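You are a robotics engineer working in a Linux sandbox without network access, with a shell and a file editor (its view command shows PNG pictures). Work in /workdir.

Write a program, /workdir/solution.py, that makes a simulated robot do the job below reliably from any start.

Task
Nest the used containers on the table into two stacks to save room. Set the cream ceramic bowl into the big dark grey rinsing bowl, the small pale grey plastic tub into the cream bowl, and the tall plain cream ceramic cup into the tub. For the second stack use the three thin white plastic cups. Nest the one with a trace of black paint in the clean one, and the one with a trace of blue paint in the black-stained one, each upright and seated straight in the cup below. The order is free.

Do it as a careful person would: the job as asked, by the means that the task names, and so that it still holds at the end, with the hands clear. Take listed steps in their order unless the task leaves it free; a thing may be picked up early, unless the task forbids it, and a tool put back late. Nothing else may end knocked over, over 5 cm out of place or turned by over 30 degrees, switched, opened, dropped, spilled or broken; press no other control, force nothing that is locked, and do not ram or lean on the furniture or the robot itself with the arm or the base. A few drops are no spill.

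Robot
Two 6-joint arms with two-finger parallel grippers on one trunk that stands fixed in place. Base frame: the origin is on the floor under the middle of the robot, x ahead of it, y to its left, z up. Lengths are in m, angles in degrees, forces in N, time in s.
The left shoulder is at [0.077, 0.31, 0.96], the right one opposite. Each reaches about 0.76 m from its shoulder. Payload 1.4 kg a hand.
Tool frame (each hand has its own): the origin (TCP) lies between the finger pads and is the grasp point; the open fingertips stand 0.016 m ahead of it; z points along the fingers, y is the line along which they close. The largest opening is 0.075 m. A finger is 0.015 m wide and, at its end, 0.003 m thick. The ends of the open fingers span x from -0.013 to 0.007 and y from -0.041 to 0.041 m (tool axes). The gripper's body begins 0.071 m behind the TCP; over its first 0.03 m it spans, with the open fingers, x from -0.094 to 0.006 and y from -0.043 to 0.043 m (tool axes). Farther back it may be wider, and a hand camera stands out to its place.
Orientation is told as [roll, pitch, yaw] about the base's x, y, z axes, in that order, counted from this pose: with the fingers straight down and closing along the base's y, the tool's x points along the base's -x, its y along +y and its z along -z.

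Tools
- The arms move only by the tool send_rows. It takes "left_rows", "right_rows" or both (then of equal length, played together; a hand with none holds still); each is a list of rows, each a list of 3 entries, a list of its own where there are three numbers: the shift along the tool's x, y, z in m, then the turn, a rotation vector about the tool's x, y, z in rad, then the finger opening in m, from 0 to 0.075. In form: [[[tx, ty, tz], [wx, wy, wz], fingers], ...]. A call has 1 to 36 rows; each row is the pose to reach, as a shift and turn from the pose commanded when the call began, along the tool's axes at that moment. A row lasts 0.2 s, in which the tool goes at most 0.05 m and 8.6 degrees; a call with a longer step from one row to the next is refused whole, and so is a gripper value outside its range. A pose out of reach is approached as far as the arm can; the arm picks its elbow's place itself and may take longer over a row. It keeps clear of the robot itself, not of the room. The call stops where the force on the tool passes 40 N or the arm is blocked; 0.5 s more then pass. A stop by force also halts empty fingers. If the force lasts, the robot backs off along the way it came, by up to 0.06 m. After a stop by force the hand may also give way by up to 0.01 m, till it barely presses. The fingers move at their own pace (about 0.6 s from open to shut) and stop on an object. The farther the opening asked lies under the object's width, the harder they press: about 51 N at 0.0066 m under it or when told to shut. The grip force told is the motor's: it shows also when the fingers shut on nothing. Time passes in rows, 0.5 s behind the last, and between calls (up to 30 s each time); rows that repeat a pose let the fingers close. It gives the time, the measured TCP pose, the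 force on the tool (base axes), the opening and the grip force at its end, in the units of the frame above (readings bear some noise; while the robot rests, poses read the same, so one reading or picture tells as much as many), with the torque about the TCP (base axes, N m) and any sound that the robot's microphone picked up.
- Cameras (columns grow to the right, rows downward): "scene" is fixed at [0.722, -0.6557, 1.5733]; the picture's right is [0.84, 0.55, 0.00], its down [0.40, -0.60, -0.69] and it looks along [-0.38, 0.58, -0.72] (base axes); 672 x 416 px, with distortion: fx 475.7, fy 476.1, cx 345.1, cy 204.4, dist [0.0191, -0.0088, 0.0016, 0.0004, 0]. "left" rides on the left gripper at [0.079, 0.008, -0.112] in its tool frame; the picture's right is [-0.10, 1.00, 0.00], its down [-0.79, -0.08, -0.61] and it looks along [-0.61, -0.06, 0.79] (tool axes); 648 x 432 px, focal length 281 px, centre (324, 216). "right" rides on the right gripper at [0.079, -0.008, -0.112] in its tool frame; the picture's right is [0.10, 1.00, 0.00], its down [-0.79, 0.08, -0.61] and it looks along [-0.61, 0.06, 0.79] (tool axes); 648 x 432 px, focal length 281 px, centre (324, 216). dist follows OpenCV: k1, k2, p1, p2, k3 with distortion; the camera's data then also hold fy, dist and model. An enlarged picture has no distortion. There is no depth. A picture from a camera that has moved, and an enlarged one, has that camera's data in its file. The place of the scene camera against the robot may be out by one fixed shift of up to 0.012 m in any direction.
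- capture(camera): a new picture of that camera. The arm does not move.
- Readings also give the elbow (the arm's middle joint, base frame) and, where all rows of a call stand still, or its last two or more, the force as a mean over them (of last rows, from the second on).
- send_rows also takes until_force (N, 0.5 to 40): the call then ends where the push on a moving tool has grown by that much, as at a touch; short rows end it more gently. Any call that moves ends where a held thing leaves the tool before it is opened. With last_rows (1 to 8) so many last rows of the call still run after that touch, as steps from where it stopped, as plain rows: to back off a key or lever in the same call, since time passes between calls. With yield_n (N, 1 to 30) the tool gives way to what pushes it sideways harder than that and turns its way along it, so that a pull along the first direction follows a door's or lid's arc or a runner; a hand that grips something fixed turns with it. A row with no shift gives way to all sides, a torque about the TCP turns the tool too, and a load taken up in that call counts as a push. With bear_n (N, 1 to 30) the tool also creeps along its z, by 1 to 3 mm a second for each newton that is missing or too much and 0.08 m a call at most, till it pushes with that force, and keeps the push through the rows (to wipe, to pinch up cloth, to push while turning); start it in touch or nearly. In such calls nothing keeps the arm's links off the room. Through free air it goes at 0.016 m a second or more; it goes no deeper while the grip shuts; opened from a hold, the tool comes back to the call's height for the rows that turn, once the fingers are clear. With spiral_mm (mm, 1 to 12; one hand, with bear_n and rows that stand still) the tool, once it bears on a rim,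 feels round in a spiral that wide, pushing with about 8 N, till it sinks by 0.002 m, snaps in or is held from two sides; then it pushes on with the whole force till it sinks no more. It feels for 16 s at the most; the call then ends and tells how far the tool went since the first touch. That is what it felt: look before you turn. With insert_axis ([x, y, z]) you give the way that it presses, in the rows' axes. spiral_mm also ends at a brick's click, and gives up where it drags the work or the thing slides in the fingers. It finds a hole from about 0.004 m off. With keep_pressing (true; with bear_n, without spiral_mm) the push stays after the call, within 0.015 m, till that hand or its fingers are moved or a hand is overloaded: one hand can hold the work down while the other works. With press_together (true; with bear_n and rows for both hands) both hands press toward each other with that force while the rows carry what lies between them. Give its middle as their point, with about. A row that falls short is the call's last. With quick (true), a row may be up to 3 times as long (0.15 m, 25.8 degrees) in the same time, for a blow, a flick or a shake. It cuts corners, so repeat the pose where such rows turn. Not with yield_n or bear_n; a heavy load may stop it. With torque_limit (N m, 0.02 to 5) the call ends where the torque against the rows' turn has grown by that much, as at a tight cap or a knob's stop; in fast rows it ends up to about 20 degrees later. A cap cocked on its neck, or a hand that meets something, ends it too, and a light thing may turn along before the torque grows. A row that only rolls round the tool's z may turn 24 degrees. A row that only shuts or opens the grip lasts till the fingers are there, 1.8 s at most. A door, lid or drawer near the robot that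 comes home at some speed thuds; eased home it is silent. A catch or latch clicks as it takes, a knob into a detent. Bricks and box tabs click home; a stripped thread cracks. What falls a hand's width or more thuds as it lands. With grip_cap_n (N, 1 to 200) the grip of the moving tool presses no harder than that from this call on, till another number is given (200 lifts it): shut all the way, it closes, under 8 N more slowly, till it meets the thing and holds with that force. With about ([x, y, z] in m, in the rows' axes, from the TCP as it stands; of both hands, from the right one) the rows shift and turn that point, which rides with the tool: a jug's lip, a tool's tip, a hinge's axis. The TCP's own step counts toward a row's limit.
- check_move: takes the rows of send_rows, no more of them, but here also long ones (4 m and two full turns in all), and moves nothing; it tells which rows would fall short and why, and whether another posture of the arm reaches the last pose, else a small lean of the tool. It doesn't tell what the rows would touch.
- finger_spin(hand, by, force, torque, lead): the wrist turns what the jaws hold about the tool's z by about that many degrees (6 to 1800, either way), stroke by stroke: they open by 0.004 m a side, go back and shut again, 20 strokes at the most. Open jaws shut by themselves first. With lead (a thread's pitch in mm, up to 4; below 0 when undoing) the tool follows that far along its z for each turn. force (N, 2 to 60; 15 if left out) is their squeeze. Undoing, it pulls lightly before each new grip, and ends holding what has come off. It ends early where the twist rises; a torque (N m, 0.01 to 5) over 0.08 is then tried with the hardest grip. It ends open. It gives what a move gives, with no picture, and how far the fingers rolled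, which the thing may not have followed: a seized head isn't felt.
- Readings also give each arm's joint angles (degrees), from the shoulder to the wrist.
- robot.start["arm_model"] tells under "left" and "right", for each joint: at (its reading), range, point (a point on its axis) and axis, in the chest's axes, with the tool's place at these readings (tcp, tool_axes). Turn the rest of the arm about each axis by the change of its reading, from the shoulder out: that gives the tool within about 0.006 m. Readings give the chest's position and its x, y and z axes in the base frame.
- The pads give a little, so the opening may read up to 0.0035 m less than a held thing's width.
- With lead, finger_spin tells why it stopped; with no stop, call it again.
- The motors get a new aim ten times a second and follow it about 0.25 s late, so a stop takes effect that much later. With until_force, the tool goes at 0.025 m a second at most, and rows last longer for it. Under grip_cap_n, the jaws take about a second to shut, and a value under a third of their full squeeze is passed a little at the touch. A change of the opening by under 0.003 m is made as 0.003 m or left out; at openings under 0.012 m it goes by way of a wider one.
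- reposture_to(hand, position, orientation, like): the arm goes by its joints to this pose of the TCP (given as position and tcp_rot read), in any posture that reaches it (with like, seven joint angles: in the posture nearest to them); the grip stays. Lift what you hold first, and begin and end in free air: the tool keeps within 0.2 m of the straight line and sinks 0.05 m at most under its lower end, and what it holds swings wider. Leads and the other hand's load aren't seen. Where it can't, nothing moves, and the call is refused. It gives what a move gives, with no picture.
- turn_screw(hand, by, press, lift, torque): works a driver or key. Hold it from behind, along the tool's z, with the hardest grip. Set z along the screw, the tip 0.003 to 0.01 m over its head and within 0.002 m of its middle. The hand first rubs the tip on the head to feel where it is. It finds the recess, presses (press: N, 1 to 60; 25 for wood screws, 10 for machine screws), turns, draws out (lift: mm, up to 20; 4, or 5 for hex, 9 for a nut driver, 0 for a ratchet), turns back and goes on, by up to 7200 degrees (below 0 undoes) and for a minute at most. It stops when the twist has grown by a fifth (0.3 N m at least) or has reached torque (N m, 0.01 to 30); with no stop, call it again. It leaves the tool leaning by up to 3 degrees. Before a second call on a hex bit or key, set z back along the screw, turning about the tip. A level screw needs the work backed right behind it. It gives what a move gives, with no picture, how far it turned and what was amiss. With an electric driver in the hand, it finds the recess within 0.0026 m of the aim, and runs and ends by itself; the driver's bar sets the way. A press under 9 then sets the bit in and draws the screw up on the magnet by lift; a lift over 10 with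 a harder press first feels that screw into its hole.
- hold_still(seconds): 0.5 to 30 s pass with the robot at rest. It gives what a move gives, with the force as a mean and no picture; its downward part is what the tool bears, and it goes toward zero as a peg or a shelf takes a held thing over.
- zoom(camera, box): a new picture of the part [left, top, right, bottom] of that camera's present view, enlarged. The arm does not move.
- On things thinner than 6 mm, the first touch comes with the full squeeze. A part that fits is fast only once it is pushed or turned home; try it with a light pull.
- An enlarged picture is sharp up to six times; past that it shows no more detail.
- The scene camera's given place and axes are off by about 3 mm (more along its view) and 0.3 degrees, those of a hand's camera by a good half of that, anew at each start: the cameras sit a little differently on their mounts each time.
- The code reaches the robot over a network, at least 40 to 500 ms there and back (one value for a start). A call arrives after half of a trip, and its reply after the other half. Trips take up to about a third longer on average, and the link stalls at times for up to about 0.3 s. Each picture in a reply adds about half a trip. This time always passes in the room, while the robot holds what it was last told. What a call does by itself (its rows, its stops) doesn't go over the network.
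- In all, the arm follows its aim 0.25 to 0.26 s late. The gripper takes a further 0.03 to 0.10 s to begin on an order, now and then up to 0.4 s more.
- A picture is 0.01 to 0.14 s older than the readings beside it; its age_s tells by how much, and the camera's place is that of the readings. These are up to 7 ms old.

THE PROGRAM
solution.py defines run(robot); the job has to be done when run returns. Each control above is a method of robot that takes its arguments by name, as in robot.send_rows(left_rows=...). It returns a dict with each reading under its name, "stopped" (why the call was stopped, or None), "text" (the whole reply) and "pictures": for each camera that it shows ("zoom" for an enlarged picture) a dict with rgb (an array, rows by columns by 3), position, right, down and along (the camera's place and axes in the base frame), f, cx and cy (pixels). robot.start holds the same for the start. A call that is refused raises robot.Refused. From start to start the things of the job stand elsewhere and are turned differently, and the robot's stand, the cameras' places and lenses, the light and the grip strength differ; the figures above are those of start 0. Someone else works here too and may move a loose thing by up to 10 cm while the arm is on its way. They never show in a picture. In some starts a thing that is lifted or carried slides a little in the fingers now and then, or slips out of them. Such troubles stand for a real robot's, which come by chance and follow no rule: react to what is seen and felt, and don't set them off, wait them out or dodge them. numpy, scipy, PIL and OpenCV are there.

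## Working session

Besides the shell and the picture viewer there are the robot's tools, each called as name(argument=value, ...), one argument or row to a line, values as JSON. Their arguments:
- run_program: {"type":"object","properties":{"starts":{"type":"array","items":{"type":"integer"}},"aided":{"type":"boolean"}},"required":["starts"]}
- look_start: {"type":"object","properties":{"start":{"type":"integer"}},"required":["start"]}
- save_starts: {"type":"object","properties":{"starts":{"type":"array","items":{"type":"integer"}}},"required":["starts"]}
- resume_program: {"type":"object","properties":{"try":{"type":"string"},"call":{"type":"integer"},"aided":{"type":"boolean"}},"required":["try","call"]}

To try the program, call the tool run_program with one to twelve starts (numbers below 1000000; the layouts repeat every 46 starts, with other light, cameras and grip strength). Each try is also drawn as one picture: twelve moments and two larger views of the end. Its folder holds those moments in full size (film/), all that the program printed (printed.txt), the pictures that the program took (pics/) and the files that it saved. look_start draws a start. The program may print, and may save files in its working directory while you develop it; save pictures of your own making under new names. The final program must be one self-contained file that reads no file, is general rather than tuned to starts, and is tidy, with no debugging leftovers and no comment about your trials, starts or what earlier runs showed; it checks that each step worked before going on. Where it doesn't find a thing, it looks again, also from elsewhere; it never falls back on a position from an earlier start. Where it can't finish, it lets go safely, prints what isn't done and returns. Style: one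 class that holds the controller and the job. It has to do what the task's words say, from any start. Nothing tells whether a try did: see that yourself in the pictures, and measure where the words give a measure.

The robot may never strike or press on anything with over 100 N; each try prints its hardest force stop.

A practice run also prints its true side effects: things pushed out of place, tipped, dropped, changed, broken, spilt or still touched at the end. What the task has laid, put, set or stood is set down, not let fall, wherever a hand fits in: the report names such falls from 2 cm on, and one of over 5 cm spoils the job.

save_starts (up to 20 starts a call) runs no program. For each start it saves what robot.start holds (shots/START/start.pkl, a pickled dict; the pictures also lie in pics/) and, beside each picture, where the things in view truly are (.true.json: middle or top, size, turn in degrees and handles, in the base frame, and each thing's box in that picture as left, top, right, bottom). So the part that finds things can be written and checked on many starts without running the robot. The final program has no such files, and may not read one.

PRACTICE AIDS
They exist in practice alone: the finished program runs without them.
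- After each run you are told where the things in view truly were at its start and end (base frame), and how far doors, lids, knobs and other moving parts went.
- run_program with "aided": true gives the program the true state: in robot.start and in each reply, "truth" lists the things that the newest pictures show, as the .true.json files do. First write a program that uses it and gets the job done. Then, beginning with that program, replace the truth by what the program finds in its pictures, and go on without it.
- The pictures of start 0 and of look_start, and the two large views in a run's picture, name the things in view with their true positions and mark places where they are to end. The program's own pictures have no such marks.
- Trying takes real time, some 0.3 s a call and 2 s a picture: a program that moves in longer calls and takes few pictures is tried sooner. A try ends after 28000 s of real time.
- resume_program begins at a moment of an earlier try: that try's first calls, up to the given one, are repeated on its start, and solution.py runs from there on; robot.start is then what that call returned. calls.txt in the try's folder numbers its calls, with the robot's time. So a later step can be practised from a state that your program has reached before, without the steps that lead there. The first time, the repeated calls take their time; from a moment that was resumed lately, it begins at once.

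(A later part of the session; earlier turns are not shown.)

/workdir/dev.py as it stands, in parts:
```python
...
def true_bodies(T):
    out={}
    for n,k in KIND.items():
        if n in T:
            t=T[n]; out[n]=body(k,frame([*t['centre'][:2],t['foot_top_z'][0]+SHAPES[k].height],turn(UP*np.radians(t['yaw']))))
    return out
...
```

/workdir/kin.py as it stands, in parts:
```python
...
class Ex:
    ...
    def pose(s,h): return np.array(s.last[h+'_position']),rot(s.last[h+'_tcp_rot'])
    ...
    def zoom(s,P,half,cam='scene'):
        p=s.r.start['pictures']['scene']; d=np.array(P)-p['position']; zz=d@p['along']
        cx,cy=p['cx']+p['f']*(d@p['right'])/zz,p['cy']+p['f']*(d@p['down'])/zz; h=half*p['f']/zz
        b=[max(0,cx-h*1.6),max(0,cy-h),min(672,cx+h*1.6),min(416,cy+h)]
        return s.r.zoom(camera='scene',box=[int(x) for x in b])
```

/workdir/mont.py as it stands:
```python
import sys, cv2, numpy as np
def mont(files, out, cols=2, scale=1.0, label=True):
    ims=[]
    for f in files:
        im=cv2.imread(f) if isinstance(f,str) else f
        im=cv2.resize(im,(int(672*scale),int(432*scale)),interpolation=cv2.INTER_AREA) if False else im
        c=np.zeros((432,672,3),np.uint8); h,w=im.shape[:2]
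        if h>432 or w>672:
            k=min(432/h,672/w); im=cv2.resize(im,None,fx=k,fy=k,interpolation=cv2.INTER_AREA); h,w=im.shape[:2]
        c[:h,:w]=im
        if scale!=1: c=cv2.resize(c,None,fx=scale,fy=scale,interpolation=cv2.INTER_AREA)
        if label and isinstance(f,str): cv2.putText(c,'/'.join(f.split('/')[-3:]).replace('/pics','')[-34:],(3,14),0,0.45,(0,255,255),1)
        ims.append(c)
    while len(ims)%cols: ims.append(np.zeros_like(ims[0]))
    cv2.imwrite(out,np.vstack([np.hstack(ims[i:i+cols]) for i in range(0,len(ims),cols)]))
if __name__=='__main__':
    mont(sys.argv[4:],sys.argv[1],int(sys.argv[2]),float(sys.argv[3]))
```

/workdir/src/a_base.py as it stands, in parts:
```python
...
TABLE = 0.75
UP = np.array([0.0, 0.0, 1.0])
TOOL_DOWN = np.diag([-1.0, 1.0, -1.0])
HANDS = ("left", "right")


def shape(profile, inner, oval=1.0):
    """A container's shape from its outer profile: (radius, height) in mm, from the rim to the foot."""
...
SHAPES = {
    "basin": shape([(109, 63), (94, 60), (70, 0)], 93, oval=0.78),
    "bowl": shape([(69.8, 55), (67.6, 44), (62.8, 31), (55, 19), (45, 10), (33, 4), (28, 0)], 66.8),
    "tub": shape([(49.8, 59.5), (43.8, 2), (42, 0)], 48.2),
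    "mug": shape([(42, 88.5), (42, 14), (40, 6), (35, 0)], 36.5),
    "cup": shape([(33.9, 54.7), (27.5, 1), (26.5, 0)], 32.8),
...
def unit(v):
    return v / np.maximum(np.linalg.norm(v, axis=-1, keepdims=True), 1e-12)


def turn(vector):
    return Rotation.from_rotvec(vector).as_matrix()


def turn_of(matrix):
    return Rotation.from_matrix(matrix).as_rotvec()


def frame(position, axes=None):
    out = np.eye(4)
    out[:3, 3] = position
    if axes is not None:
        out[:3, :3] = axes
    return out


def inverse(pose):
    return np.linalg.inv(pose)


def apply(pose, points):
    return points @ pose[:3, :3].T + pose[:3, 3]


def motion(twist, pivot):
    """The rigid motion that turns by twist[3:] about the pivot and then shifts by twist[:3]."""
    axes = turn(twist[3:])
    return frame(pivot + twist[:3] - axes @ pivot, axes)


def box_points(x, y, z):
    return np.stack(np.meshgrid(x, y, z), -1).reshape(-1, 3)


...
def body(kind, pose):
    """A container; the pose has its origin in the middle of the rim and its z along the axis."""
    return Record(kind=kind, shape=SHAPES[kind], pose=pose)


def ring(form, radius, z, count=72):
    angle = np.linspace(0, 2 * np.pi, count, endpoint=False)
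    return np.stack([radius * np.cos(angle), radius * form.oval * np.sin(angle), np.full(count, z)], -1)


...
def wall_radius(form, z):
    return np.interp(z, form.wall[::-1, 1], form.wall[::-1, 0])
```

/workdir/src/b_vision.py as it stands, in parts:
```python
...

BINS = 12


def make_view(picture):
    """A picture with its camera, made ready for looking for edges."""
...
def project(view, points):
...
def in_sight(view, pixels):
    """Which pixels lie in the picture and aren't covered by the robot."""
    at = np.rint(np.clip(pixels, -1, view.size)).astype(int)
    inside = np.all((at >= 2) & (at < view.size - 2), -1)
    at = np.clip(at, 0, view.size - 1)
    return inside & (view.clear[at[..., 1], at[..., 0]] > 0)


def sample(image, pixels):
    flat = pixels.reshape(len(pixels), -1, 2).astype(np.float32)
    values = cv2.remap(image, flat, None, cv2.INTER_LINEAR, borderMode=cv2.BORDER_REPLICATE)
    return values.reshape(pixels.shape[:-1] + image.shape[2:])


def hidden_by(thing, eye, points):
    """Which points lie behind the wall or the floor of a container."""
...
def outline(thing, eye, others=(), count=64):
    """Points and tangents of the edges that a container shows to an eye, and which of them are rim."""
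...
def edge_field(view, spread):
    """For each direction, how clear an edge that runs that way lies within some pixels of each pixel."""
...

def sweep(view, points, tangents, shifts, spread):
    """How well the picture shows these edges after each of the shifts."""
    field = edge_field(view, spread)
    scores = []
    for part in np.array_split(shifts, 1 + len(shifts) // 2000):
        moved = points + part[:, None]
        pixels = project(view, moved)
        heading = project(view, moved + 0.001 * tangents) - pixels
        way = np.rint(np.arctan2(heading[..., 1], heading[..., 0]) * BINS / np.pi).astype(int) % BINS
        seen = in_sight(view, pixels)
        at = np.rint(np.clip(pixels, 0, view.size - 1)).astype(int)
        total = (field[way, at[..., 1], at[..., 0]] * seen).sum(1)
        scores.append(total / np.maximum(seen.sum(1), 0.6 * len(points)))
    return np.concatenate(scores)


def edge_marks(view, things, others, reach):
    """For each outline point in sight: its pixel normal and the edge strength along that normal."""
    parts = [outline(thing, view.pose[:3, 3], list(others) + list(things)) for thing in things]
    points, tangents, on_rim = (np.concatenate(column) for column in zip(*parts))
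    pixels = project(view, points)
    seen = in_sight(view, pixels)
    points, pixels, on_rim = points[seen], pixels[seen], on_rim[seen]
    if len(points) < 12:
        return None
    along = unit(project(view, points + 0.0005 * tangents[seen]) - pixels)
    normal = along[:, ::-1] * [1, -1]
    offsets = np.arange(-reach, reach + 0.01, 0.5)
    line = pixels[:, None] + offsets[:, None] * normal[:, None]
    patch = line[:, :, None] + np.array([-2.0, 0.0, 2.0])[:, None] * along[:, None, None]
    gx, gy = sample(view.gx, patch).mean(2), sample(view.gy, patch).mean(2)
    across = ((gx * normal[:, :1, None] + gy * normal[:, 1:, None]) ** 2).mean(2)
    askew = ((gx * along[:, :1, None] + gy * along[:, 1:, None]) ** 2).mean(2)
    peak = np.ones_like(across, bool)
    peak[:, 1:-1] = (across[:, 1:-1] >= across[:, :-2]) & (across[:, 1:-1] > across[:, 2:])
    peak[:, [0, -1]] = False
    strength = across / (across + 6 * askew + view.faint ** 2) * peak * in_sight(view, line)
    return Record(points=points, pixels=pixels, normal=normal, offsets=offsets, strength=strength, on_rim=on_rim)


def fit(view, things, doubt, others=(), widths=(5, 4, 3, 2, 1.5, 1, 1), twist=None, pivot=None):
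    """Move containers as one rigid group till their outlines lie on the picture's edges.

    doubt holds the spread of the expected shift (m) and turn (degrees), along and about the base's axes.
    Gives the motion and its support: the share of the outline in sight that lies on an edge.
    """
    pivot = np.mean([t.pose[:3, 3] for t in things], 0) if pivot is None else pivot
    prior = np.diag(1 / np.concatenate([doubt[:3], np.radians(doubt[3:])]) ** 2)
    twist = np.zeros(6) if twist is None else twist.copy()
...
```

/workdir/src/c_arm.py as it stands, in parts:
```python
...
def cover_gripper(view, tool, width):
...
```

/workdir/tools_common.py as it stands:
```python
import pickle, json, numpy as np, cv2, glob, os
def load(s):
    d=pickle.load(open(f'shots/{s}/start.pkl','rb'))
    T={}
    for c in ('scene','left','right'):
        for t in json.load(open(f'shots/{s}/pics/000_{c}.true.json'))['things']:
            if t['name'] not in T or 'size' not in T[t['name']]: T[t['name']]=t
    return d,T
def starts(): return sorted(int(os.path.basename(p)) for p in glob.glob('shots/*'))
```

run_program(
  starts=[9,4],
)

```text
start 9: the program ran to its end; ended at 74 s after 52 calls; force stops 0; side effects: none; picture: runs/005_start9/film.png
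truly, at the start (base frame, m): blank bowl middle [0.472, 0.407, 0.778], turned -106.0 degrees; grey rinsing bowl middle [0.51, 0.05, 0.782], turned -90.0 degrees; shard tub middle [0.58, 0.25, 0.78], turned -90.0 degrees; blank cup middle [0.749, -0.167, 0.795], turned -3.0 degrees; black paint cup middle [0.414, -0.139, 0.778], turned -40.0 degrees; mixing cup middle [0.571, -0.123, 0.778], turned -113.0 degrees; blue paint cup middle [0.489, -0.318, 0.778], turned 175.0 degrees
truly, at the end (base frame, m): blank bowl middle [0.472, 0.407, 0.778], turned -106.0 degrees; grey rinsing bowl middle [0.51, 0.05, 0.782], turned -90.0 degrees; shard tub middle [0.58, 0.25, 0.78], turned -90.0 degrees; blank cup middle [0.749, -0.167, 0.795], turned -3.0 degrees; black paint cup middle [0.414, -0.139, 0.778], turned -40.0 degrees; mixing cup middle [0.571, -0.123, 0.778], turned -113.0 degrees; blue paint cup middle [0.489, -0.318, 0.778], turned 175.0 degrees
truly, parts that move: kitchen scale tare button slides from 0 (shut) to 2 (open) mm: -0 at the start, -0 to -0 on the way, -0 at the end; lilac turntable turns from 0 (shut) to 360 (open) degrees: -0 at the start, -0 to -0 on the way, -0 at the end
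p.float64(0.25217073581206845), wrist=np.float64(0.07399036351583724), crook=np.float64(0.2399729105056998), tool_length=np.float64(0.16628627977496563), tool_offset=np.float64(0.043992071454923995), range=array([[-148.,  173.],
       [ -88.,  118.],
       [   2.,  175.],
       [ -88.,   88.],
       [   2.,  178.],
       [-118.,  118.]]))
right [-3.8 -2.1  2.3] [-0.7  0.2 -0.2] [-6.2, -3.5, -1.0] None []
right [-0.2  1.1 -5.3] [-0.   1.  -0.1] [7.5, 1.5, 1.2] None []
right [ 0.3 -2.5  2.7] [-0.2 -0.5  0.2] [-3.8, -3.2, -0.9] None []
right [ 2.5  0.3 -0.5] [-0.5 -0.3 -0.4] [3.1, 1.0, 1.0] None []
right [1.2 0.3 0.6] [0.2 0.1 0.1] [3.6, 1.7, 1.2] None []
right [-3.2 -0.2  2.1] [-0.2 -0.3 -0.3] [-6.8, 0.8, -1.2] None []
right [-1.2 -0.9  1.4] [ 0.7 -0.2  0.2] [-2.8, -2.1, -1.7] None []
right [ 0.5 -1.5 -0.6] [-0.1  0.3 -0.4] [1.7, 0.5, 0.8] None []
right [-0.7 -0.5  3. ] [ 0.3 -0.5  0.2] [0.6, -1.3, 1.3] None []
right [-0.8 -2.4 -0.3] [-0.1 -0.3  0. ] [-5.0, -1.8, -1.4] None []
right [-0.4  0.4  4. ] [-0.2 -0.5 -0.2] [1.5, 0.9, 1.9] None []
right [-0.1  2.3  2.3] [ 0.6 -0.2  0.7] [-6.2, -0.4, -1.0] None []
right [ 0.4 -1.8 -4.6] [-0.8  0.4  0.2] [1.7, 0.8, -0.2] None []
namespace(foot=array([0.0599, 0.2997, 0.9598]), shoulder=np.float64(0.020012496096189523), upper=np.float64(0.26395927716221684), fore=np.float64(0.2522133422323252), wrist=np.float64(0.07404847160911927), crook=np.float64(0.24041698843224113), tool_length=np.float64(0.16623787951837438), tool_offset=np.float64(0.04405876757631359), range=array([[-148.,  173.],
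       [ -88.,  118.],
       [   2.,  175.],
       [ -88.,   88.],
       [   2.,  178.],
       [-118.,  118.]]))
left [ 0.  -0.4  2.7] [-0.3 -0.4 -0.2] [-0.3, 0.8, 1.3] None []
left [-0.2 -2.8  4.7] [-0.2 -0.6 -0.6] [-1.1, -0.7, 1.3] None []
left [ 0.1  1.7 -4.6] [0.3 0.7 0.4] [5.4, -0.5, 0.8] None []
left [-1.  -0.2 -6.9] [0.3 0.8 0.1] [-2.4, -0.7, -2.3] None []
left [ 0.5  0.3 -2. ] [0.3 0.4 0.2] [0.4, -0.3, -0.2] None []
left [-1.  -2.5  3.9] [-0.4 -0.2 -0.6] [-6.9, 0.3, -1.3] None []
left [-0.  -2.5 -3.2] [-0.4  0.6 -0.3] [4.2, -1.5, 1.6] None []
left [ 2.7  1.7 -0.8] [ 0.1 -0.3  0.6] [2.6, 0.3, -0.3] None []
left [-1.3 -1.4 -2.9] [-0.1  0.6 -0.4] [1.2, 0.2, -0.5] None []
left [ 0.8 -1.1  4.6] [-0.4 -0.5 -0.3] [1.6, 0.5, 1.4] None []
left [-1.4 -0.7  0.4] [ 0.3 -0.3 -0. ] [-4.2, -0.9, -0.9] None []
left [-0.1  0.6  0.2] [0.3 0.5 0. ] [2.6, -0.9, 1.2] None []
left [-0.3 -2.8 -0.8] [-0.2 -0.3 -0.1] [-3.0, -3.1, -2.5] None []

start 4: the program ran to its end; ended at 71 s after 52 calls; force stops 0; side effects: none; picture: runs/005_start4/film.png
truly, at the start (base frame, m): blank bowl middle [0.329, 0.244, 0.778], turned -79.0 degrees; grey rinsing bowl middle [0.378, -0.013, 0.782], turned 14.0 degrees; shard tub middle [0.53, 0.2, 0.78], turned -90.0 degrees; blank cup middle [0.671, -0.253, 0.795], turned -132.0 degrees; black paint cup middle [0.368, -0.18, 0.778], turned 48.0 degrees; mixing cup middle [0.506, -0.191, 0.778], turned -51.0 degrees; blue paint cup middle [0.477, -0.352, 0.778], turned 45.0 degrees; kitchen scale tare button middle [0.618, 0.169, 0.769], slid to -0.0 (shut 0.0, open 0.002); wooden stirring stick middle [0.65, 0.11, 0.754], turned 0.0 degrees
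truly, at the end (base frame, m): blank bowl middle [0.329, 0.244, 0.778], turned -79.0 degrees; grey rinsing bowl middle [0.378, -0.013, 0.782], turned 14.0 degrees; shard tub middle [0.53, 0.2, 0.78], turned -90.0 degrees; blank cup middle [0.671, -0.253, 0.795], turned -132.0 degrees; black paint cup middle [0.368, -0.18, 0.778], turned 48.0 degrees; mixing cup middle [0.506, -0.191, 0.778], turned -51.0 degrees; blue paint cup middle [0.477, -0.352, 0.778], turned 45.0 degrees; kitchen scale tare button middle [0.618, 0.169, 0.769], slid to -0.0 (shut 0.0, open 0.002); wooden stirring stick middle [0.65, 0.11, 0.754], turned 0.0 degrees
truly, parts that move: kitchen scale tare button slides from 0 (shut) to 2 (open) mm: -0 at the start, -0 to -0 on the way, -0 at the end; lilac turntable turns from 0 (shut) to 360 (open) degrees: -0 at the start, -0 to -0 on the way, -0 at the end
), fore=np.float64(0.2522092980046533), wrist=np.float64(0.07395977218268712), crook=np.float64(0.24012348961526597), tool_length=np.float64(0.16634988219462302), tool_offset=np.float64(0.044094122402979975), range=array([[-148.,  173.],
       [ -88.,  118.],
       [   2.,  175.],
       [ -88.,   88.],
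       [   2.,  178.],
       [-118.,  118.]]))
right [ 0.5 -1.8  3.9] [-0.2 -0.1 -0.5] [-5.8, -3.6, -1.7] None []
right [-0.6  1.1 -5.9] [ 0.2  0.8 -0.1] [6.1, 1.2, 1.6] None []
right [ 1.  -2.1  3.3] [-0.  -0.4  0.1] [-7.7, -6.7, -2.7] None []
right [ 2.8 -0.7 -2.1] [-0.2  0.  -0.1] [2.9, 0.8, 0.5] None []
right [ 0.1 -0.   0.7] [-0.1  0.5  0.4] [2.6, -0.2, 0.9] None []
right [-1.6  0.9  0.7] [-0.3 -0.4 -0.1] [-6.2, 0.8, -1.7] None []
right [1.1 0.9 0.5] [ 0.4 -0.1  0.3] [-5.0, -4.3, -1.8] None []
right [-0.8  0.4 -2.8] [-0.3  0.5 -0.3] [2.8, -0.1, 1.2] None []
right [-0.  -0.8  3.7] [-0.1 -0.4  0.3] [0.4, -0.8, 1.0] None []
right [-1.5 -2.   1.2] [-0.2 -0.4 -0.1] [-4.8, -1.6, -1.9] None []
right [-1.8  1.   3.6] [-0.2 -0.5 -0.2] [-1.0, 0.4, 0.1] None []
right [0.7 1.8 3.1] [ 0.4 -0.7  0.7] [-5.5, -0.6, -1.5] None []
right [ 2.7  0.5 -3. ] [-0.4  0.1  0.1] [3.3, 1.4, 1.0] None []
namespace(foot=array([0.06  , 0.3001, 0.96  ]), shoulder=np.float64(0.02004794253782667), upper=np.float64(0.26396268675704904), fore=np.float64(0.25231000772858775), wrist=np.float64(0.0740183676796832), crook=np.float64(0.2402255851338324), tool_length=np.float64(0.16632823552012294), tool_offset=np.float64(0.043988626239179096), range=array([[-148.,  173.],
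       [ -88.,  118.],
       [   2.,  175.],
       [ -88.,   88.],
       [   2.,  178.],
       [-118.,  118.]]))
left [1.8 0.6 1.3] [0.3 0.1 0.4] [-0.3, -1.7, -0.4] None []
left [ 1.5 -2.   7.8] [ 0.  -1.1 -0.4] [6.1, -0.1, 2.8] None []
left [-0.4  1.1 -5.4] [0.4 0.5 0.4] [5.4, -1.8, 0.6] None []
left [-1.2  1.  -5.5] [0.3 0.7 0.3] [0.5, -1.3, -0.8] None []
left [1.9 1.1 0.4] [0.2 0.2 0. ] [2.5, -0.8, 1.4] None []
left [-1.8 -1.3  2.2] [-0.4 -0.1 -0.5] [-9.0, 0.6, -2.5] None []
left [ 2.  -3.1 -0.7] [-0.3  0.   0.3] [5.6, -1.0, 1.2] None []
left [ 2.6  0.6 -0.3] [ 0.3 -0.1  0.4] [3.5, 0.5, 1.8] None []
left [-3.2 -2.1 -3.8] [-0.3  0.6 -0.3] [-1.9, -1.2, -2.0] None []
left [-0.2 -0.7  3.1] [-0.4 -0.3 -0.3] [0.3, 0.4, 2.0] None []
left [-1.7  0.2  0.8] [ 0.3 -0.3  0.3] [-5.5, -0.6, -1.4] None []
left [1.3 2.  0.8] [ 0.3  0.2 -0.2] [2.8, -0.4, 1.5] None []
left [-0.9  1.   0.1] [-0.2  0.  -0.1] [-1.0, 1.7, -1.7] None []
```

```bash
cd /workdir; cat >> dev.py <<'E'
def rd(last,h): return frame(last[h+'_position'],Rotation.from_euler('xyz',last[h+'_tcp_rot'],degrees=True).as_matrix()@TOOL_DOWN)
def jac(start,h,q):
    m=start['arm_model'][h]; T=np.eye(4); cols=[]; Ts=[]
    for k in (0,1,3,4,5,6):
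        ax=T[:3,:3]@np.array(m['axis'][k]); pt=apply(T,np.array(m['point'][k])); cols.append((ax,pt))
        T=motion(np.r_[0,0,0,ax*np.radians(q[k]-m['at'][k])],pt)@T
    p=apply(T,np.array(m['tcp']))
    return np.array([np.r_[np.cross(a,p-c),a] for a,c in cols]).T
def true_cam(v,bs,tool,rng=6):
    best=None
    for yaw in (-4,-2,0,2,4):
        m=motion(np.r_[0,0,0,0,0,np.radians(yaw)],tool[:3,3])
        parts=[outline(body(b.kind,m@b.pose),v.pose[:3,3],count=32) for b in bs]; p=np.concatenate([x[0] for x in parts]); tg=np.concatenate([x[1] for x in parts])
        ok=in_sight(v,project(v,p)); p,tg=p[ok],tg[ok]
        if len(p)<10: continue
        for a in np.arange(-rng,rng+.1,1.5):
          for b in np.arange(-rng,rng+.1,1.5):
            m2=motion(np.r_[0,0,0,np.radians([a,b,0])],tool[:3,3])
            sh=box_points([-.012,-.006,0,.006,.012],[-.012,-.006,0,.006,.012],[-.008,0,.008])
            sc=sweep(v,apply(m2,p),tg,sh,4)
            if best is None or sc.max()>best[0]: best=(sc.max(),np.r_[sh[sc.argmax()],np.radians([a,b,yaw])])
    return fit(v,bs,np.array([.01,.01,.01,4,4,4]),twist=best[1],pivot=tool[:3,3],widths=(8,6,5,4,3,2,1.5,1,1))
E
cat > /tmp/t4.py <<'E'
exec(open('/workdir/dev.py').read())
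res={}
for s in (9,4):
  d,T=load(s); B=true_bodies(T); log=pickle.load(open(f'runs/005_start{s}/log.pkl','rb'))
  for h,last,p in log:
    v=make_view(p); tool=rd(last,h); cover_gripper(v,tool,0.03)
    bs=[b for b in B.values() if in_sight(v,project(v,outline(b,v.pose[:3,3])[0])).mean()>0.3]
    if len(bs)<2: continue
    r=true_cam(v,bs,tool); E=inverse(r.move)@tool
    e=np.r_[E[:3,3]-tool[:3,3],turn_of(E[:3,:3]@tool[:3,:3].T)]
    res.setdefault((s,h),[]).append((e,r.spread,r.support,jac(d,h,last[h+'_joint angles']),tool,last[h+'_joint angles']))
pickle.dump(res,open('/tmp/res.pkl','wb'))
for k,L in res.items():
    L=[x for x in L if x[2]>0.5]
    sg=np.array([.001]*3+[.003]*3)
    A=np.vstack([x[3]/np.hypot(x[1],sg)[:,None] for x in L]); b=np.concatenate([x[0]/np.hypot(x[1],sg) for x in L])
    dq=np.linalg.lstsq(A,b,rcond=None)[0]; print(k,len(L),'dq',np.degrees(dq).round(2))
    for e,sp,su,J,tool,q in L:
        r=e-J@dq; print('   %.2f'%su,(e[:3]*1000).round(1),np.degrees(e[3:]).round(1),' res',(r[:3]*1000).round(1),np.degrees(r[3:]).round(1),'sd',(sp[:3].max()*1000).round(1),np.round(q).astype(int)[[0,1,3,4,5,6]])
E
python3 /tmp/t4.py
```

```text
(9, 'right') 13 dq [ 0.6  -4.6   5.51 -6.23 -0.82  0.1 ]
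   0.63 [-6.2 12.8  6.4] [ 3.  -3.9  0.6]  res [-8.2  2.7 -6.9] [-0.5  0.2 -0.1] sd 0.4 [32 45 57 63 84 18]
   0.68 [-3.1  6.9 11.8] [ 1.8 -4.8  1. ]  res [-4.3 -1.2 -3.2] [-0.1  0.2  0. ] sd 0.5 [ 13  32  78  40  92 -15]
   0.66 [-3.4 10.6  0.6] [ 3.6 -4.2  0.4]  res [-4.3  2.1 -5.9] [ 0.1 -0.1 -0.2] sd 0.3 [32 36 70 70 94 22]
   0.69 [-0.8  4.   6.7] [ 1.4 -5.9  0.5]  res [-1.1 -1.7  7.4] [ 0.1 -0.8 -0.1] sd 0.9 [  6   3 107  65  71 -89]
   0.64 [-5.5 10.9  9.9] [ 3.  -5.1  0.7]  res [-3.   6.  11.2] [-0.1 -0.7 -0.1] sd 1.0 [ 27 -12 127  40  77 -46]
   0.68 [0.4 1.6 5.8] [ 1.5 -5.6  1. ]  res [-3.  -5.5 -2.3] [ 0.3 -0.4  0.4] sd 0.8 [  4  28  74  68  73 -58]
   0.67 [-5.8 13.3  0.6] [ 4.7 -3.9  0.3]  res [-4.6  6.1 -3. ] [ 0.7 -0.2 -0.2] sd 2.0 [ 39  27  78  72  80 -32]
   0.61 [-4.1 -4.1 11.3] [-0.9 -6.4  0.8]  res [-4.3 -9.7 11.9] [-0.3 -1.1 -0.1] sd 0.5 [-15  -8 120  44  63 -32]
   0.63 [-3.7 -4.7 15.7] [-0.4 -5.8  0.9]  res [ -3.6 -10.7  13.6] [-0.  -0.4 -0.1] sd 0.6 [-12  -8 123  31  82  -4]
   0.66 [-2.4  9.1  2.5] [ 2.9 -5.1  0.4]  res [-1.7  2.8  0.2] [ 0.  -0.6 -0.2] sd 0.5 [24 20 86 67 79  2]
   0.71 [-4.   4.5  8.3] [ 1.6 -5.5  0.9]  res [-9.5 -4.2 -8.6] [ 0.  -0.4  0.2] sd 0.5 [  8  44  52  66  67 -73]
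   0.68 [-1.6  4.3  4. ] [ 1.8 -5.5  0.8]  res [-7.2 -3.5 -5.6] [ 0.4 -0.3  0.2] sd 0.6 [  6  39  63  65 100  -8]
   0.62 [-9.4 15.4 -2.4] [ 4.4 -3.9  0.2]  res [-7.1  9.6 -2.1] [ 0.  -0.7 -0.3] sd 0.9 [44 19 78 85 90 44]
(9, 'left') 12 dq [ 0.08 -1.85  1.34 -1.5   0.27 -2.1 ]
   0.58 [-0.1  2.   5.8] [ 0.8 -2.6 -1.8]  res [-0.9  0.1  3. ] [-0.  -0.5  0.1] sd 0.5 [ 10 -14 130  37  93  -4]
   0.61 [0.4 0.9 5.7] [ 0.6 -2.  -1.7]  res [-1.3 -0.4 -3.2] [0.1 0.3 0.2] sd 0.4 [18 32 79 44 88  0]
   0.64 [-0.6  2.1  4.9] [ 1.  -2.1 -1.8]  res [-1.7  0.3 -1.9] [-0.   0.1  0.2] sd 0.6 [-3 26 80 58 85 -8]
   0.56 [1.2 0.1 3.8] [-0.2 -2.5 -2. ]  res [-0.5 -1.2  0.6] [ 0.2 -0.2  0. ] sd 0.9 [ 24   8 110  52  83 -12]
   0.61 [-1.4 -0.6  4.1] [ 0.  -1.7 -2.2]  res [-3.  -1.9 -3.8] [-0.3  0.2 -0.1] sd 0.6 [ 7 44 59 70 94 36]
   0.64 [-2.7 -1.   4.4] [ 0.7 -1.9 -2.4]  res [-2.9 -2.5 -2.2] [ 0.  -0.4 -0.4] sd 0.6 [  4  22  92  52 106  30]
   0.66 [3.3 2.2 8.6] [ 0.2 -2.6 -1.9]  res [1.  2.1 4.6] [ 0.3 -0.   0.1] sd 1.5 [ 17   2 117  50  77 -76]
   0.61 [-1.3  3.5  7.2] [ 1.4 -2.3 -1.8]  res [-1.6  1.5  4. ] [-0.1 -0.1  0. ] sd 0.6 [-12  -5 117  45  78 -18]
   0.64 [-0.2  3.   9. ] [ 0.7 -1.5 -1.7]  res [-0.   1.1  3. ] [-0.3  0.4 -0.2] sd 0.5 [ 14   0 128  15 103  17]
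   0.57 [-0.1  1.4  4.1] [ 0.9 -2.8 -1.9]  res [-1.6 -0.3 -0.8] [ 0.1 -0.5  0.1] sd 0.4 [  0  15 105  46  84 -21]
   0.60 [2.1 2.3 4.6] [ 0.4 -3.1 -1.8]  res [0.8 0.8 1.1] [ 0.2 -0.4 -0. ] sd 0.6 [ 20  -9 124  36  77 -18]
   0.64 [-0.3  8.4  4.6] [ 1.2 -1.8 -2.3]  res [0.1 6.6 2.7] [-0.3 -0.4 -0.1] sd 1.6 [-40   5  94  80  90 -40]
(4, 'right') 13 dq [ 0.11  0.18  0.15 -0.14  0.87  3.22]
   0.66 [ 3.1  0.3 -2. ] [-0.7  0.9 -3.4]  res [ 3.  -0.6  0.2] [-0.4  0.4 -0.2] sd 0.3 [32 46 56 63 84 18]
   0.70 [-0.9  2.4 -3.8] [ 1.   0.6 -3.1]  res [ 0.1  1.8 -1.4] [0.1 0.3 0. ] sd 0.5 [ 13  32  78  39  92 -15]
   0.66 [ 2.2  0.6 -1.6] [-0.7 -0.2 -3.3]  res [ 1.9 -0.2  0.5] [-0.2  0.1 -0.1] sd 0.3 [32 36 69 70 93 22]
   0.71 [-3.9 -2.3 -3.3] [-0.6  0.8 -2.8]  res [-1.4 -0.1 -1.3] [ 0.1 -0.4  0.2] sd 0.8 [  5   3 107  65  71 -90]
   0.70 [-2.8 -4.  -3.9] [ 0.6  0.5 -2.9]  res [-1.2 -2.7 -1.9] [ 0.6 -0.5  0.2] sd 0.6 [ 27 -12 127  40  77 -46]
   0.68 [-2.   0.6 -2.5] [-0.2  1.2 -2.9]  res [ 0.1  1.3 -0.4] [0.1 0.1 0.2] sd 0.5 [  4  28  74  68  73 -57]
   0.70 [-4.9 -2.3  1.8] [-1.6 -0.8 -3.3]  res [-3.6 -1.6  3.4] [-0.5 -0.9 -0.2] sd 1.5 [ 39  28  76  73  80 -32]
   0.63 [-1.5  0.5 -2. ] [ 1.   1.4 -2.8]  res [-0.   0.1 -0. ] [ 0.2 -0.1  0. ] sd 0.4 [-14  -9 121  43  64 -32]
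   0.65 [-0.4  1.8 -0.9] [ 1.3  0.2 -3.1]  res [-0.1  1.1  0.8] [ 0.1 -0.2 -0.1] sd 0.8 [-12  -8 123  32  82  -4]
   0.66 [ 0.8 -0.4 -1.5] [-0.9  0.4 -3.1]  res [ 1.1 -0.9  0.2] [-0.1 -0.1  0. ] sd 0.3 [24 20 86 67 79  2]
   0.65 [-2.9 -0.1 -1. ] [-0.3  1.4 -2.9]  res [-0.8  1.2  2.1] [-0.2 -0.   0. ] sd 0.7 [  8  44  53  65  67 -73]
   0.73 [ 0.9  2.2 -2.1] [ 0.3 -0.3 -2.8]  res [ 1.4  1.5 -0.1] [0.4 0.1 0.3] sd 0.8 [  6  39  64  65 100  -8]
   0.67 [ 4.  -0.4 -1.3] [-1.  -0.2 -3.2]  res [ 3.  -1.1  0.5] [-0.1  0.  -0.1] sd 0.5 [29 13 86 82 90 28]
(4, 'left') 9 dq [ 0.02 -2.75  1.91 -2.25 -0.53  1.84]
   0.56 [-2.5 -3.9  9.7] [-1.9 -3.1  1.3]  res [-3.1 -0.8  5.5] [-0.1 -0.2 -0.1] sd 0.7 [ 10 -13 129  37  94  -4]
   0.62 [ 1.6 -2.4  6.1] [-2.2 -2.2  1.1]  res [ 0.4  1.3 -7.8] [-0.   0.3 -0.3] sd 0.5 [18 31 79 44 88  0]
   0.67 [-2.1  0.7  8.9] [-0.7 -3.   1.6]  res [-3.9  3.7 -2. ] [0.1 0.  0.1] sd 1.1 [-3 26 80 58 85 -8]
   0.59 [-1.9 -5.8  5.5] [-2.  -2.4  1.8]  res [-1.7 -2.5 -0.2] [-0.  -0.1  0.1] sd 0.4 [ 24   8 109  52  83 -13]
   0.62 [-2.  -4.1  7. ] [-1.5 -2.5  1.9]  res [-1.4 -2.2  1.1] [ 0.1 -0.2  0.2] sd 0.3 [ 17   2 117  50  77 -76]
   0.59 [-0.9  1.3  8.3] [-0.5 -3.2  1.3]  res [-1.6  4.2  2.6] [ 0.  -0.3 -0.2] sd 1.0 [-13  -5 117  45  78 -18]
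   0.58 [-1.1 -0.7  6.8] [-0.9 -3.1  1.6]  res [-2.5  2.3 -1. ] [ 0.  -0.3  0. ] sd 0.6 [  0  15 105  47  84 -20]
   0.55 [-2.3 -4.  10.8] [-1.9 -2.   1.2]  res [-1.3 -1.3  4.6] [ 0.3  0.  -0.1] sd 0.6 [ 20  -8 124  36  77 -18]
   0.58 [-2.2 -8.9  3.7] [-1.9 -2.7  2. ]  res [-1.5 -6.  -0.4] [ 0.  -0.2  0.2] sd 0.5 [28 11 87 83 90 28]
```

```bash
cd /workdir; cat > /tmp/t5.py <<'E'
exec(open('/workdir/dev.py').read())
res=pickle.load(open('/tmp/res.pkl','rb'))
for k,L in res.items():
    L=[x for x in L if x[2]>0.5]
    sg=np.array([.001]*3+[.003]*3); S=np.eye(6)[:,:3]
    A=np.vstack([np.hstack([x[3],S])/np.hypot(x[1],sg)[:,None] for x in L]); b=np.concatenate([x[0]/np.hypot(x[1],sg) for x in L])
    dq=np.linalg.lstsq(A,b,rcond=None)[0]; print(k,len(L),'dq',np.degrees(dq[:6]).round(2),(dq[6:]*1000).round(1))
    R=np.array([x[0]-np.hstack([x[3],S])@dq for x in L]); R[:,:3]*=1000; R[:,3:]=np.degrees(R[:,3:])
    print('   rms',np.sqrt((R**2).mean(0)).round(2),'max',np.abs(R).max(0).round(1))
E
python3 /tmp/t5.py
```

```text
(9, 'right') 13 dq [-0.06  0.    0.15 -5.71 -0.91 -0.53] [-24.5  -1.4   4.1]
   rms [1.16 1.13 1.29 0.27 0.34 0.18] max [2.3 2.2 2.8 0.6 0.6 0.4]
(9, 'left') 12 dq [ 0.15 -0.37  0.62 -2.32  0.28 -2.03] [-6.9  1.2  4.7]
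   rms [1.32 1.64 1.42 0.21 0.33 0.17] max [2.1 3.  3.3 0.4 0.5 0.4]
(4, 'right') 13 dq [ 0.32 -0.26  2.22 -1.75  0.91  3.42] [ 3.  -0.9  6.5]
   rms [1.66 0.73 1.29 0.29 0.37 0.15] max [4.1 1.4 3.1 0.6 0.9 0.3]
(4, 'left') 9 dq [-0.55  0.25  0.39 -3.76 -0.66  1.29] [-14.4  -0.9   8.2]
   rms [1.18 0.68 1.19 0.14 0.22 0.16] max [2.6 1.1 2.4 0.2 0.4 0.3]
```

```bash
cd /workdir; python3 - <<'E'
s=open('src/b_vision.py').read()
a=s.index('def sweep('); b=s.index('def edge_marks(')
s=s[:a]+'''def sweep(view, points, tangents, moves, spread):
    """How well the picture shows these edges after each of the rigid moves."""
    field = edge_field(view, spread)
    scores = []
    for part in np.array_split(moves, 1 + len(moves) // 1000):
        pixels = project(view, apply(part, points))
        heading = project(view, apply(part, points + 0.001 * tangents)) - pixels
        way = np.rint(np.arctan2(heading[..., 1], heading[..., 0]) * BINS / np.pi).astype(int) % BINS
        seen = in_sight(view, pixels)
        at = np.rint(np.clip(pixels, 0, view.size - 1)).astype(int)
        total = (field[way, at[..., 1], at[..., 0]] * seen).sum(1)
        scores.append(total / np.maximum(seen.sum(1), 0.7 * len(points)))
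    return np.concatenate(scores)


def edges_in_sight(view, things, others, count=64):
    parts = [outline(thing, view.pose[:3, 3], list(others) + list(things), count) for thing in things]
    points, tangents, on_rim = (np.concatenate(column) for column in zip(*parts))
    seen = in_sight(view, project(view, points))
    return points[seen], tangents[seen], on_rim[seen]


'''+s[b:]
a=s.index('    parts = [outline(thing, view.pose[:3, 3], list(others) + list(things)) for'); b=s.index('    normal = along[')
s=s[:a]+'''    points, tangents, on_rim = edges_in_sight(view, things, others)
    if len(points) < FEWEST_MARKS:
        return None
    pixels = project(view, points)
    along = unit(project(view, points + 0.0005 * tangents) - pixels)
'''+s[b:]
a=s.index('def fit(')
s=s[:a]+'''def doubt_of(shift, degrees):
    """Covariance of a twist, from the spreads along and about the base's axes."""
    return np.diag(np.concatenate([np.ones(3) * shift, np.ones(3) * np.radians(degrees)]) ** 2)


def fit(view, things, others, doubt, pivot, twist, widths):
    """Move containers as one rigid group till their outlines lie on the picture's edges.

    Gives the move, its twist about the pivot with a covariance, and the support: the share of the
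    outline in sight that lies on an edge.
    """
    prior = np.linalg.inv(doubt)
    for width in widths:
        move = motion(twist, pivot)
        marks = edge_marks(view, [body(t.kind, move @ t.pose) for t in things], others, np.ceil(2.5 * width))
        if marks is None:
            return Record(move=np.eye(4), twist=np.zeros(6), doubt=doubt, support=0.0, rim=0.0, count=0)
        lever = marks.points - pivot - twist[:3]
        nudges = [np.broadcast_to(e, lever.shape) for e in np.eye(3)] + [np.cross(e, lever) for e in np.eye(3)]
        slope = np.stack([((project(view, marks.points + 1e-4 * n) - marks.pixels) * marks.normal).sum(1) / 1e-4
                          for n in nudges], 1)
        step = np.zeros(6)
        for _ in range(6):
            near = marks.strength * np.exp(-0.5 * ((marks.offsets - (slope @ step)[:, None]) / width) ** 2)
            total = near.sum(1)
            aim = (near * marks.offsets).sum(1) / (total + 1e-9)
            weight = total / (total + 0.3) / (3 * width ** 2)
            normal = (slope.T * weight) @ slope + prior
            step = np.linalg.solve(normal, slope.T @ (weight * aim) - prior @ twist)
        twist = twist + step
    hit = near.max(1)
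    return Record(move=motion(twist, pivot), twist=twist, doubt=np.linalg.inv(normal), support=hit.mean(),
                  rim=hit[marks.on_rim].mean() if marks.on_rim.any() else 0.0, count=len(hit))


def locate(view, things, others, doubt, pivot=None):
    """Like fit, but first searches all over the range that the doubt allows."""
    pivot = things[0].pose[:3, 3] if pivot is None else pivot
    points, tangents, _ = edges_in_sight(view, things, others, 40 if len(things) < 3 else 24)
    starts, fine = [np.zeros(6)], max(1.0, view.focal[0] / 2000)
    if len(points) >= FEWEST_MARKS / 2:
        dice = np.random.default_rng(0)
        root = np.linalg.cholesky(doubt)
        draws = dice.standard_normal((1500, 6))
        strays = project(view, apply(motion(draws[:50] @ root.T, pivot), points)) - project(view, points)
        blur, scale = np.median(np.linalg.norm(strays, axis=-1)), 1.0
        while scale == 1.0 or blur * scale > 3:
            moves = motion(draws @ root.T, pivot)
            scores = sweep(view, points, tangents, moves, int(np.clip(blur * scale / 4, 1, 12)))
            best = draws[np.argsort(0.004 * (draws ** 2).sum(1) - scores)[:30]]
            scale *= 0.45
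            draws = np.concatenate([best, np.repeat(best, 30, 0) + scale * dice.standard_normal((900, 6))])
        starts = best[[0, 4, 12]] @ root.T
    fits = [fit(view, things, others, doubt, pivot, start, fine * np.array([3, 2, 1.5, 1, 1])) for start in starts]
    return max(fits, key=lambda f: f.support - 0.002 * f.twist @ np.linalg.solve(doubt, f.twist))


def standing(kind, xy, yaw=0.0):
    return body(kind, frame([xy[0], xy[1], TABLE + SHAPES[kind].height], turn(UP * yaw)))


def candidates(view, kind, count, area=WORK_AREA):
    """The likeliest places on the table of an upright container of that kind, the best first."""
    form = SHAPES[kind]
    oval = form.oval < 1
    step = 0.007 if oval else 0.0035
    xs, ys = (np.arange(low, high, step) for low, high in area)
    grid = box_points(xs, ys, [TABLE + form.height])
    pixels = project(view, grid)
    seen = np.all((pixels > 0) & (pixels < view.size), 1)
    if not seen.any():
        return []
    distance = np.median(np.linalg.norm(grid[seen] - view.pose[:3, 3], axis=1))
    spread = int(np.clip(round(0.6 * step * view.focal[0] / distance), 1, 8))
    circles = [ring(form, form.radius, 0.0, 48)[::2], ring(form, form.inner, 0.0, 48)[1::2]]
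    tangents = unit(np.concatenate([np.roll(c, -1, 0) - np.roll(c, 1, 0) for c in circles]))
    yaws = np.radians(np.arange(0, 180, 15)) if oval else [0.0]
    scores = np.zeros((len(yaws), len(grid)))
    for row, yaw in zip(scores, yaws):
        row[seen] = sweep(view, np.concatenate(circles), tangents, frame(grid[seen], turn(UP * yaw)), spread)
    chart = scores.max(0).reshape(len(ys), len(xs))
    peaks = np.flatnonzero((chart == maximum_filter(chart, 7)) & (chart > 0.15))
    found = []
    for k in peaks[np.argsort(-chart.ravel()[peaks])][:3 * count]:
        thing = standing(kind, grid[k], yaws[scores[:, k].argmax()])
        result = fit(view, [thing], [], doubt_of([0.01, 0.01, 0.005], [0.3, 0.3, 15]), grid[k], np.zeros(6),
                     (1.5 * spread, spread, 1, 1))
        thing.pose = result.move @ thing.pose
        if result.count and all(apart(thing, other) > 0.008 for _, other in found):
            found.append((result.support, thing))
    return [thing for _, thing in sorted(found, key=lambda item: -item[0])[:count]]


def colours_at(view, points, blockers):
    """The picture's colours at those of the points that are in sight."""
    keep = in_sight(view, project(view, points))
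    for blocker in blockers:
        keep &= ~hidden_by(blocker, view.pose[:3, 3], points)
    return sample(view.smooth, project(view, points[keep])[None])[0] + 1.0 if keep.any() else np.zeros((0, 3))


def wall_colours(view, thing, others):
    """Colours of the inside of a container's wall, a little under the rim."""
    form = thing.shape
    gap = form.radius - form.inner + 0.002
    points = np.concatenate([ring(form, wall_radius(form, z) - gap, z, 48) for z in (-0.008, -0.014, -0.02)])
    return colours_at(view, apply(thing.pose, points), [thing, *others])


def paint_in(view, cup, others):
    """"black", "blue" or "clean" by what lies on a cup's floor; None where too little of it shows."""
    form = cup.shape
    floor = np.concatenate([ring(form, r, 0.004 - form.height, n) for r, n in
                            ((0.024, 48), (0.021, 42), (0.018, 36), (0.014, 28), (0.009, 18))])
    seen, wall = colours_at(view, apply(cup.pose, floor), [cup, *others]), wall_colours(view, cup, others)
    if len(seen) < 8 or len(wall) < 8:
        return None
    red, green, blue = np.median(seen, 0) / np.median(wall, 0)
    if blue > 1.4 * red and blue > 0.4:
        return "blue"
    return "black" if green < 0.45 else "clean" if green > 0.6 and blue < 1.15 * red else None
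'''
s=s.replace('BINS = 12\n','BINS = 12\nFEWEST_MARKS = 14\n')
open('src/b_vision.py','w').write(s)

s=open('src/a_base.py').read()
a=s.index('def frame('); b=s.index('def box_points')
s=s[:a]+'''def frame(position, axes=np.eye(3)):
    position = np.asarray(position, float)
    out = np.zeros(np.broadcast_shapes(position.shape[:-1], axes.shape[:-2]) + (4, 4))
    out[..., :3, :3], out[..., :3, 3], out[..., 3, 3] = axes, position, 1.0
    return out


def inverse(pose):
    return np.linalg.inv(pose)


def apply(pose, points):
    """Points after one rigid move, or after each of many."""
    shift = pose[:3, 3] if pose.ndim == 2 else pose[..., None, :3, 3]
    return points @ np.swapaxes(pose[..., :3, :3], -1, -2) + shift


def motion(twist, pivot):
    """The rigid move that turns by twist[3:] about the pivot and then shifts by twist[:3]."""
    axes = turn(twist[..., 3:])
    return frame(pivot + twist[..., :3] - axes @ pivot, axes)


def nudged(pose, twist):
    """A pose turned on the spot and shifted, both in the base's axes."""
    return frame(pose[..., :3, 3] + twist[..., :3], turn(twist[..., 3:]) @ pose[..., :3, :3])


def shifted(pose, shift):
    return frame(pose[..., :3, 3] + shift, pose[..., :3, :3])


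def twist_between(start, end):
    """The twist by which start is nudged into end."""
    return np.concatenate([end[..., :3, 3] - start[..., :3, 3],
                           turn_of(end[..., :3, :3] @ np.swapaxes(start[..., :3, :3], -1, -2))], -1)


'''+s[b:]
s=s.replace('''    return Rotation.from_rotvec(vector).as_matrix()''','''    return Rotation.from_rotvec(np.reshape(vector, (-1, 3))).as_matrix().reshape(np.shape(vector) + (3,))''')
s=s.replace('''    return Rotation.from_matrix(matrix).as_rotvec()''','''    return Rotation.from_matrix(matrix.reshape(-1, 3, 3)).as_rotvec().reshape(matrix.shape[:-1])''')
s=s.replace('HANDS = ("left", "right")\n','HANDS = ("left", "right")\nWORK_AREA = ((0.12, 0.98), (-0.8, 0.8))\n')
s=s.replace('def ring(form','''def apart(one, other):
    return np.linalg.norm(one.pose[:2, 3] - other.pose[:2, 3])


def ring(form''')
open('src/a_base.py','w').write(s)
E
cat src/[a-c]_*.py - > solution.py <<'E'
import pickle
def run(robot):
    v=make_view(robot.start['pictures']['scene']); log=[]
    for k in SHAPES:
        for c in candidates(v,k,{'cup':6,'basin':1,'bowl':2}.get(k,3)):
            px=project(v,outline(c,v.pose[:3,3])[0]); lo,hi=px.min(0),px.max(0); m=0.02*v.focal[0]/np.linalg.norm(c.pose[:3,3]-v.pose[:3,3])
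            mid=(lo+hi)/2; half=np.maximum((hi-lo)/2+m,v.size/12)
            box=np.r_[np.maximum(mid-half,0),np.minimum(mid+half,v.size)]
            log.append((k,c.pose,robot.zoom(camera='scene',box=[int(round(x)) for x in box])['pictures']['zoom']))
    pickle.dump(log,open('log.pkl','wb'))
E
```

```text
(no output)
```

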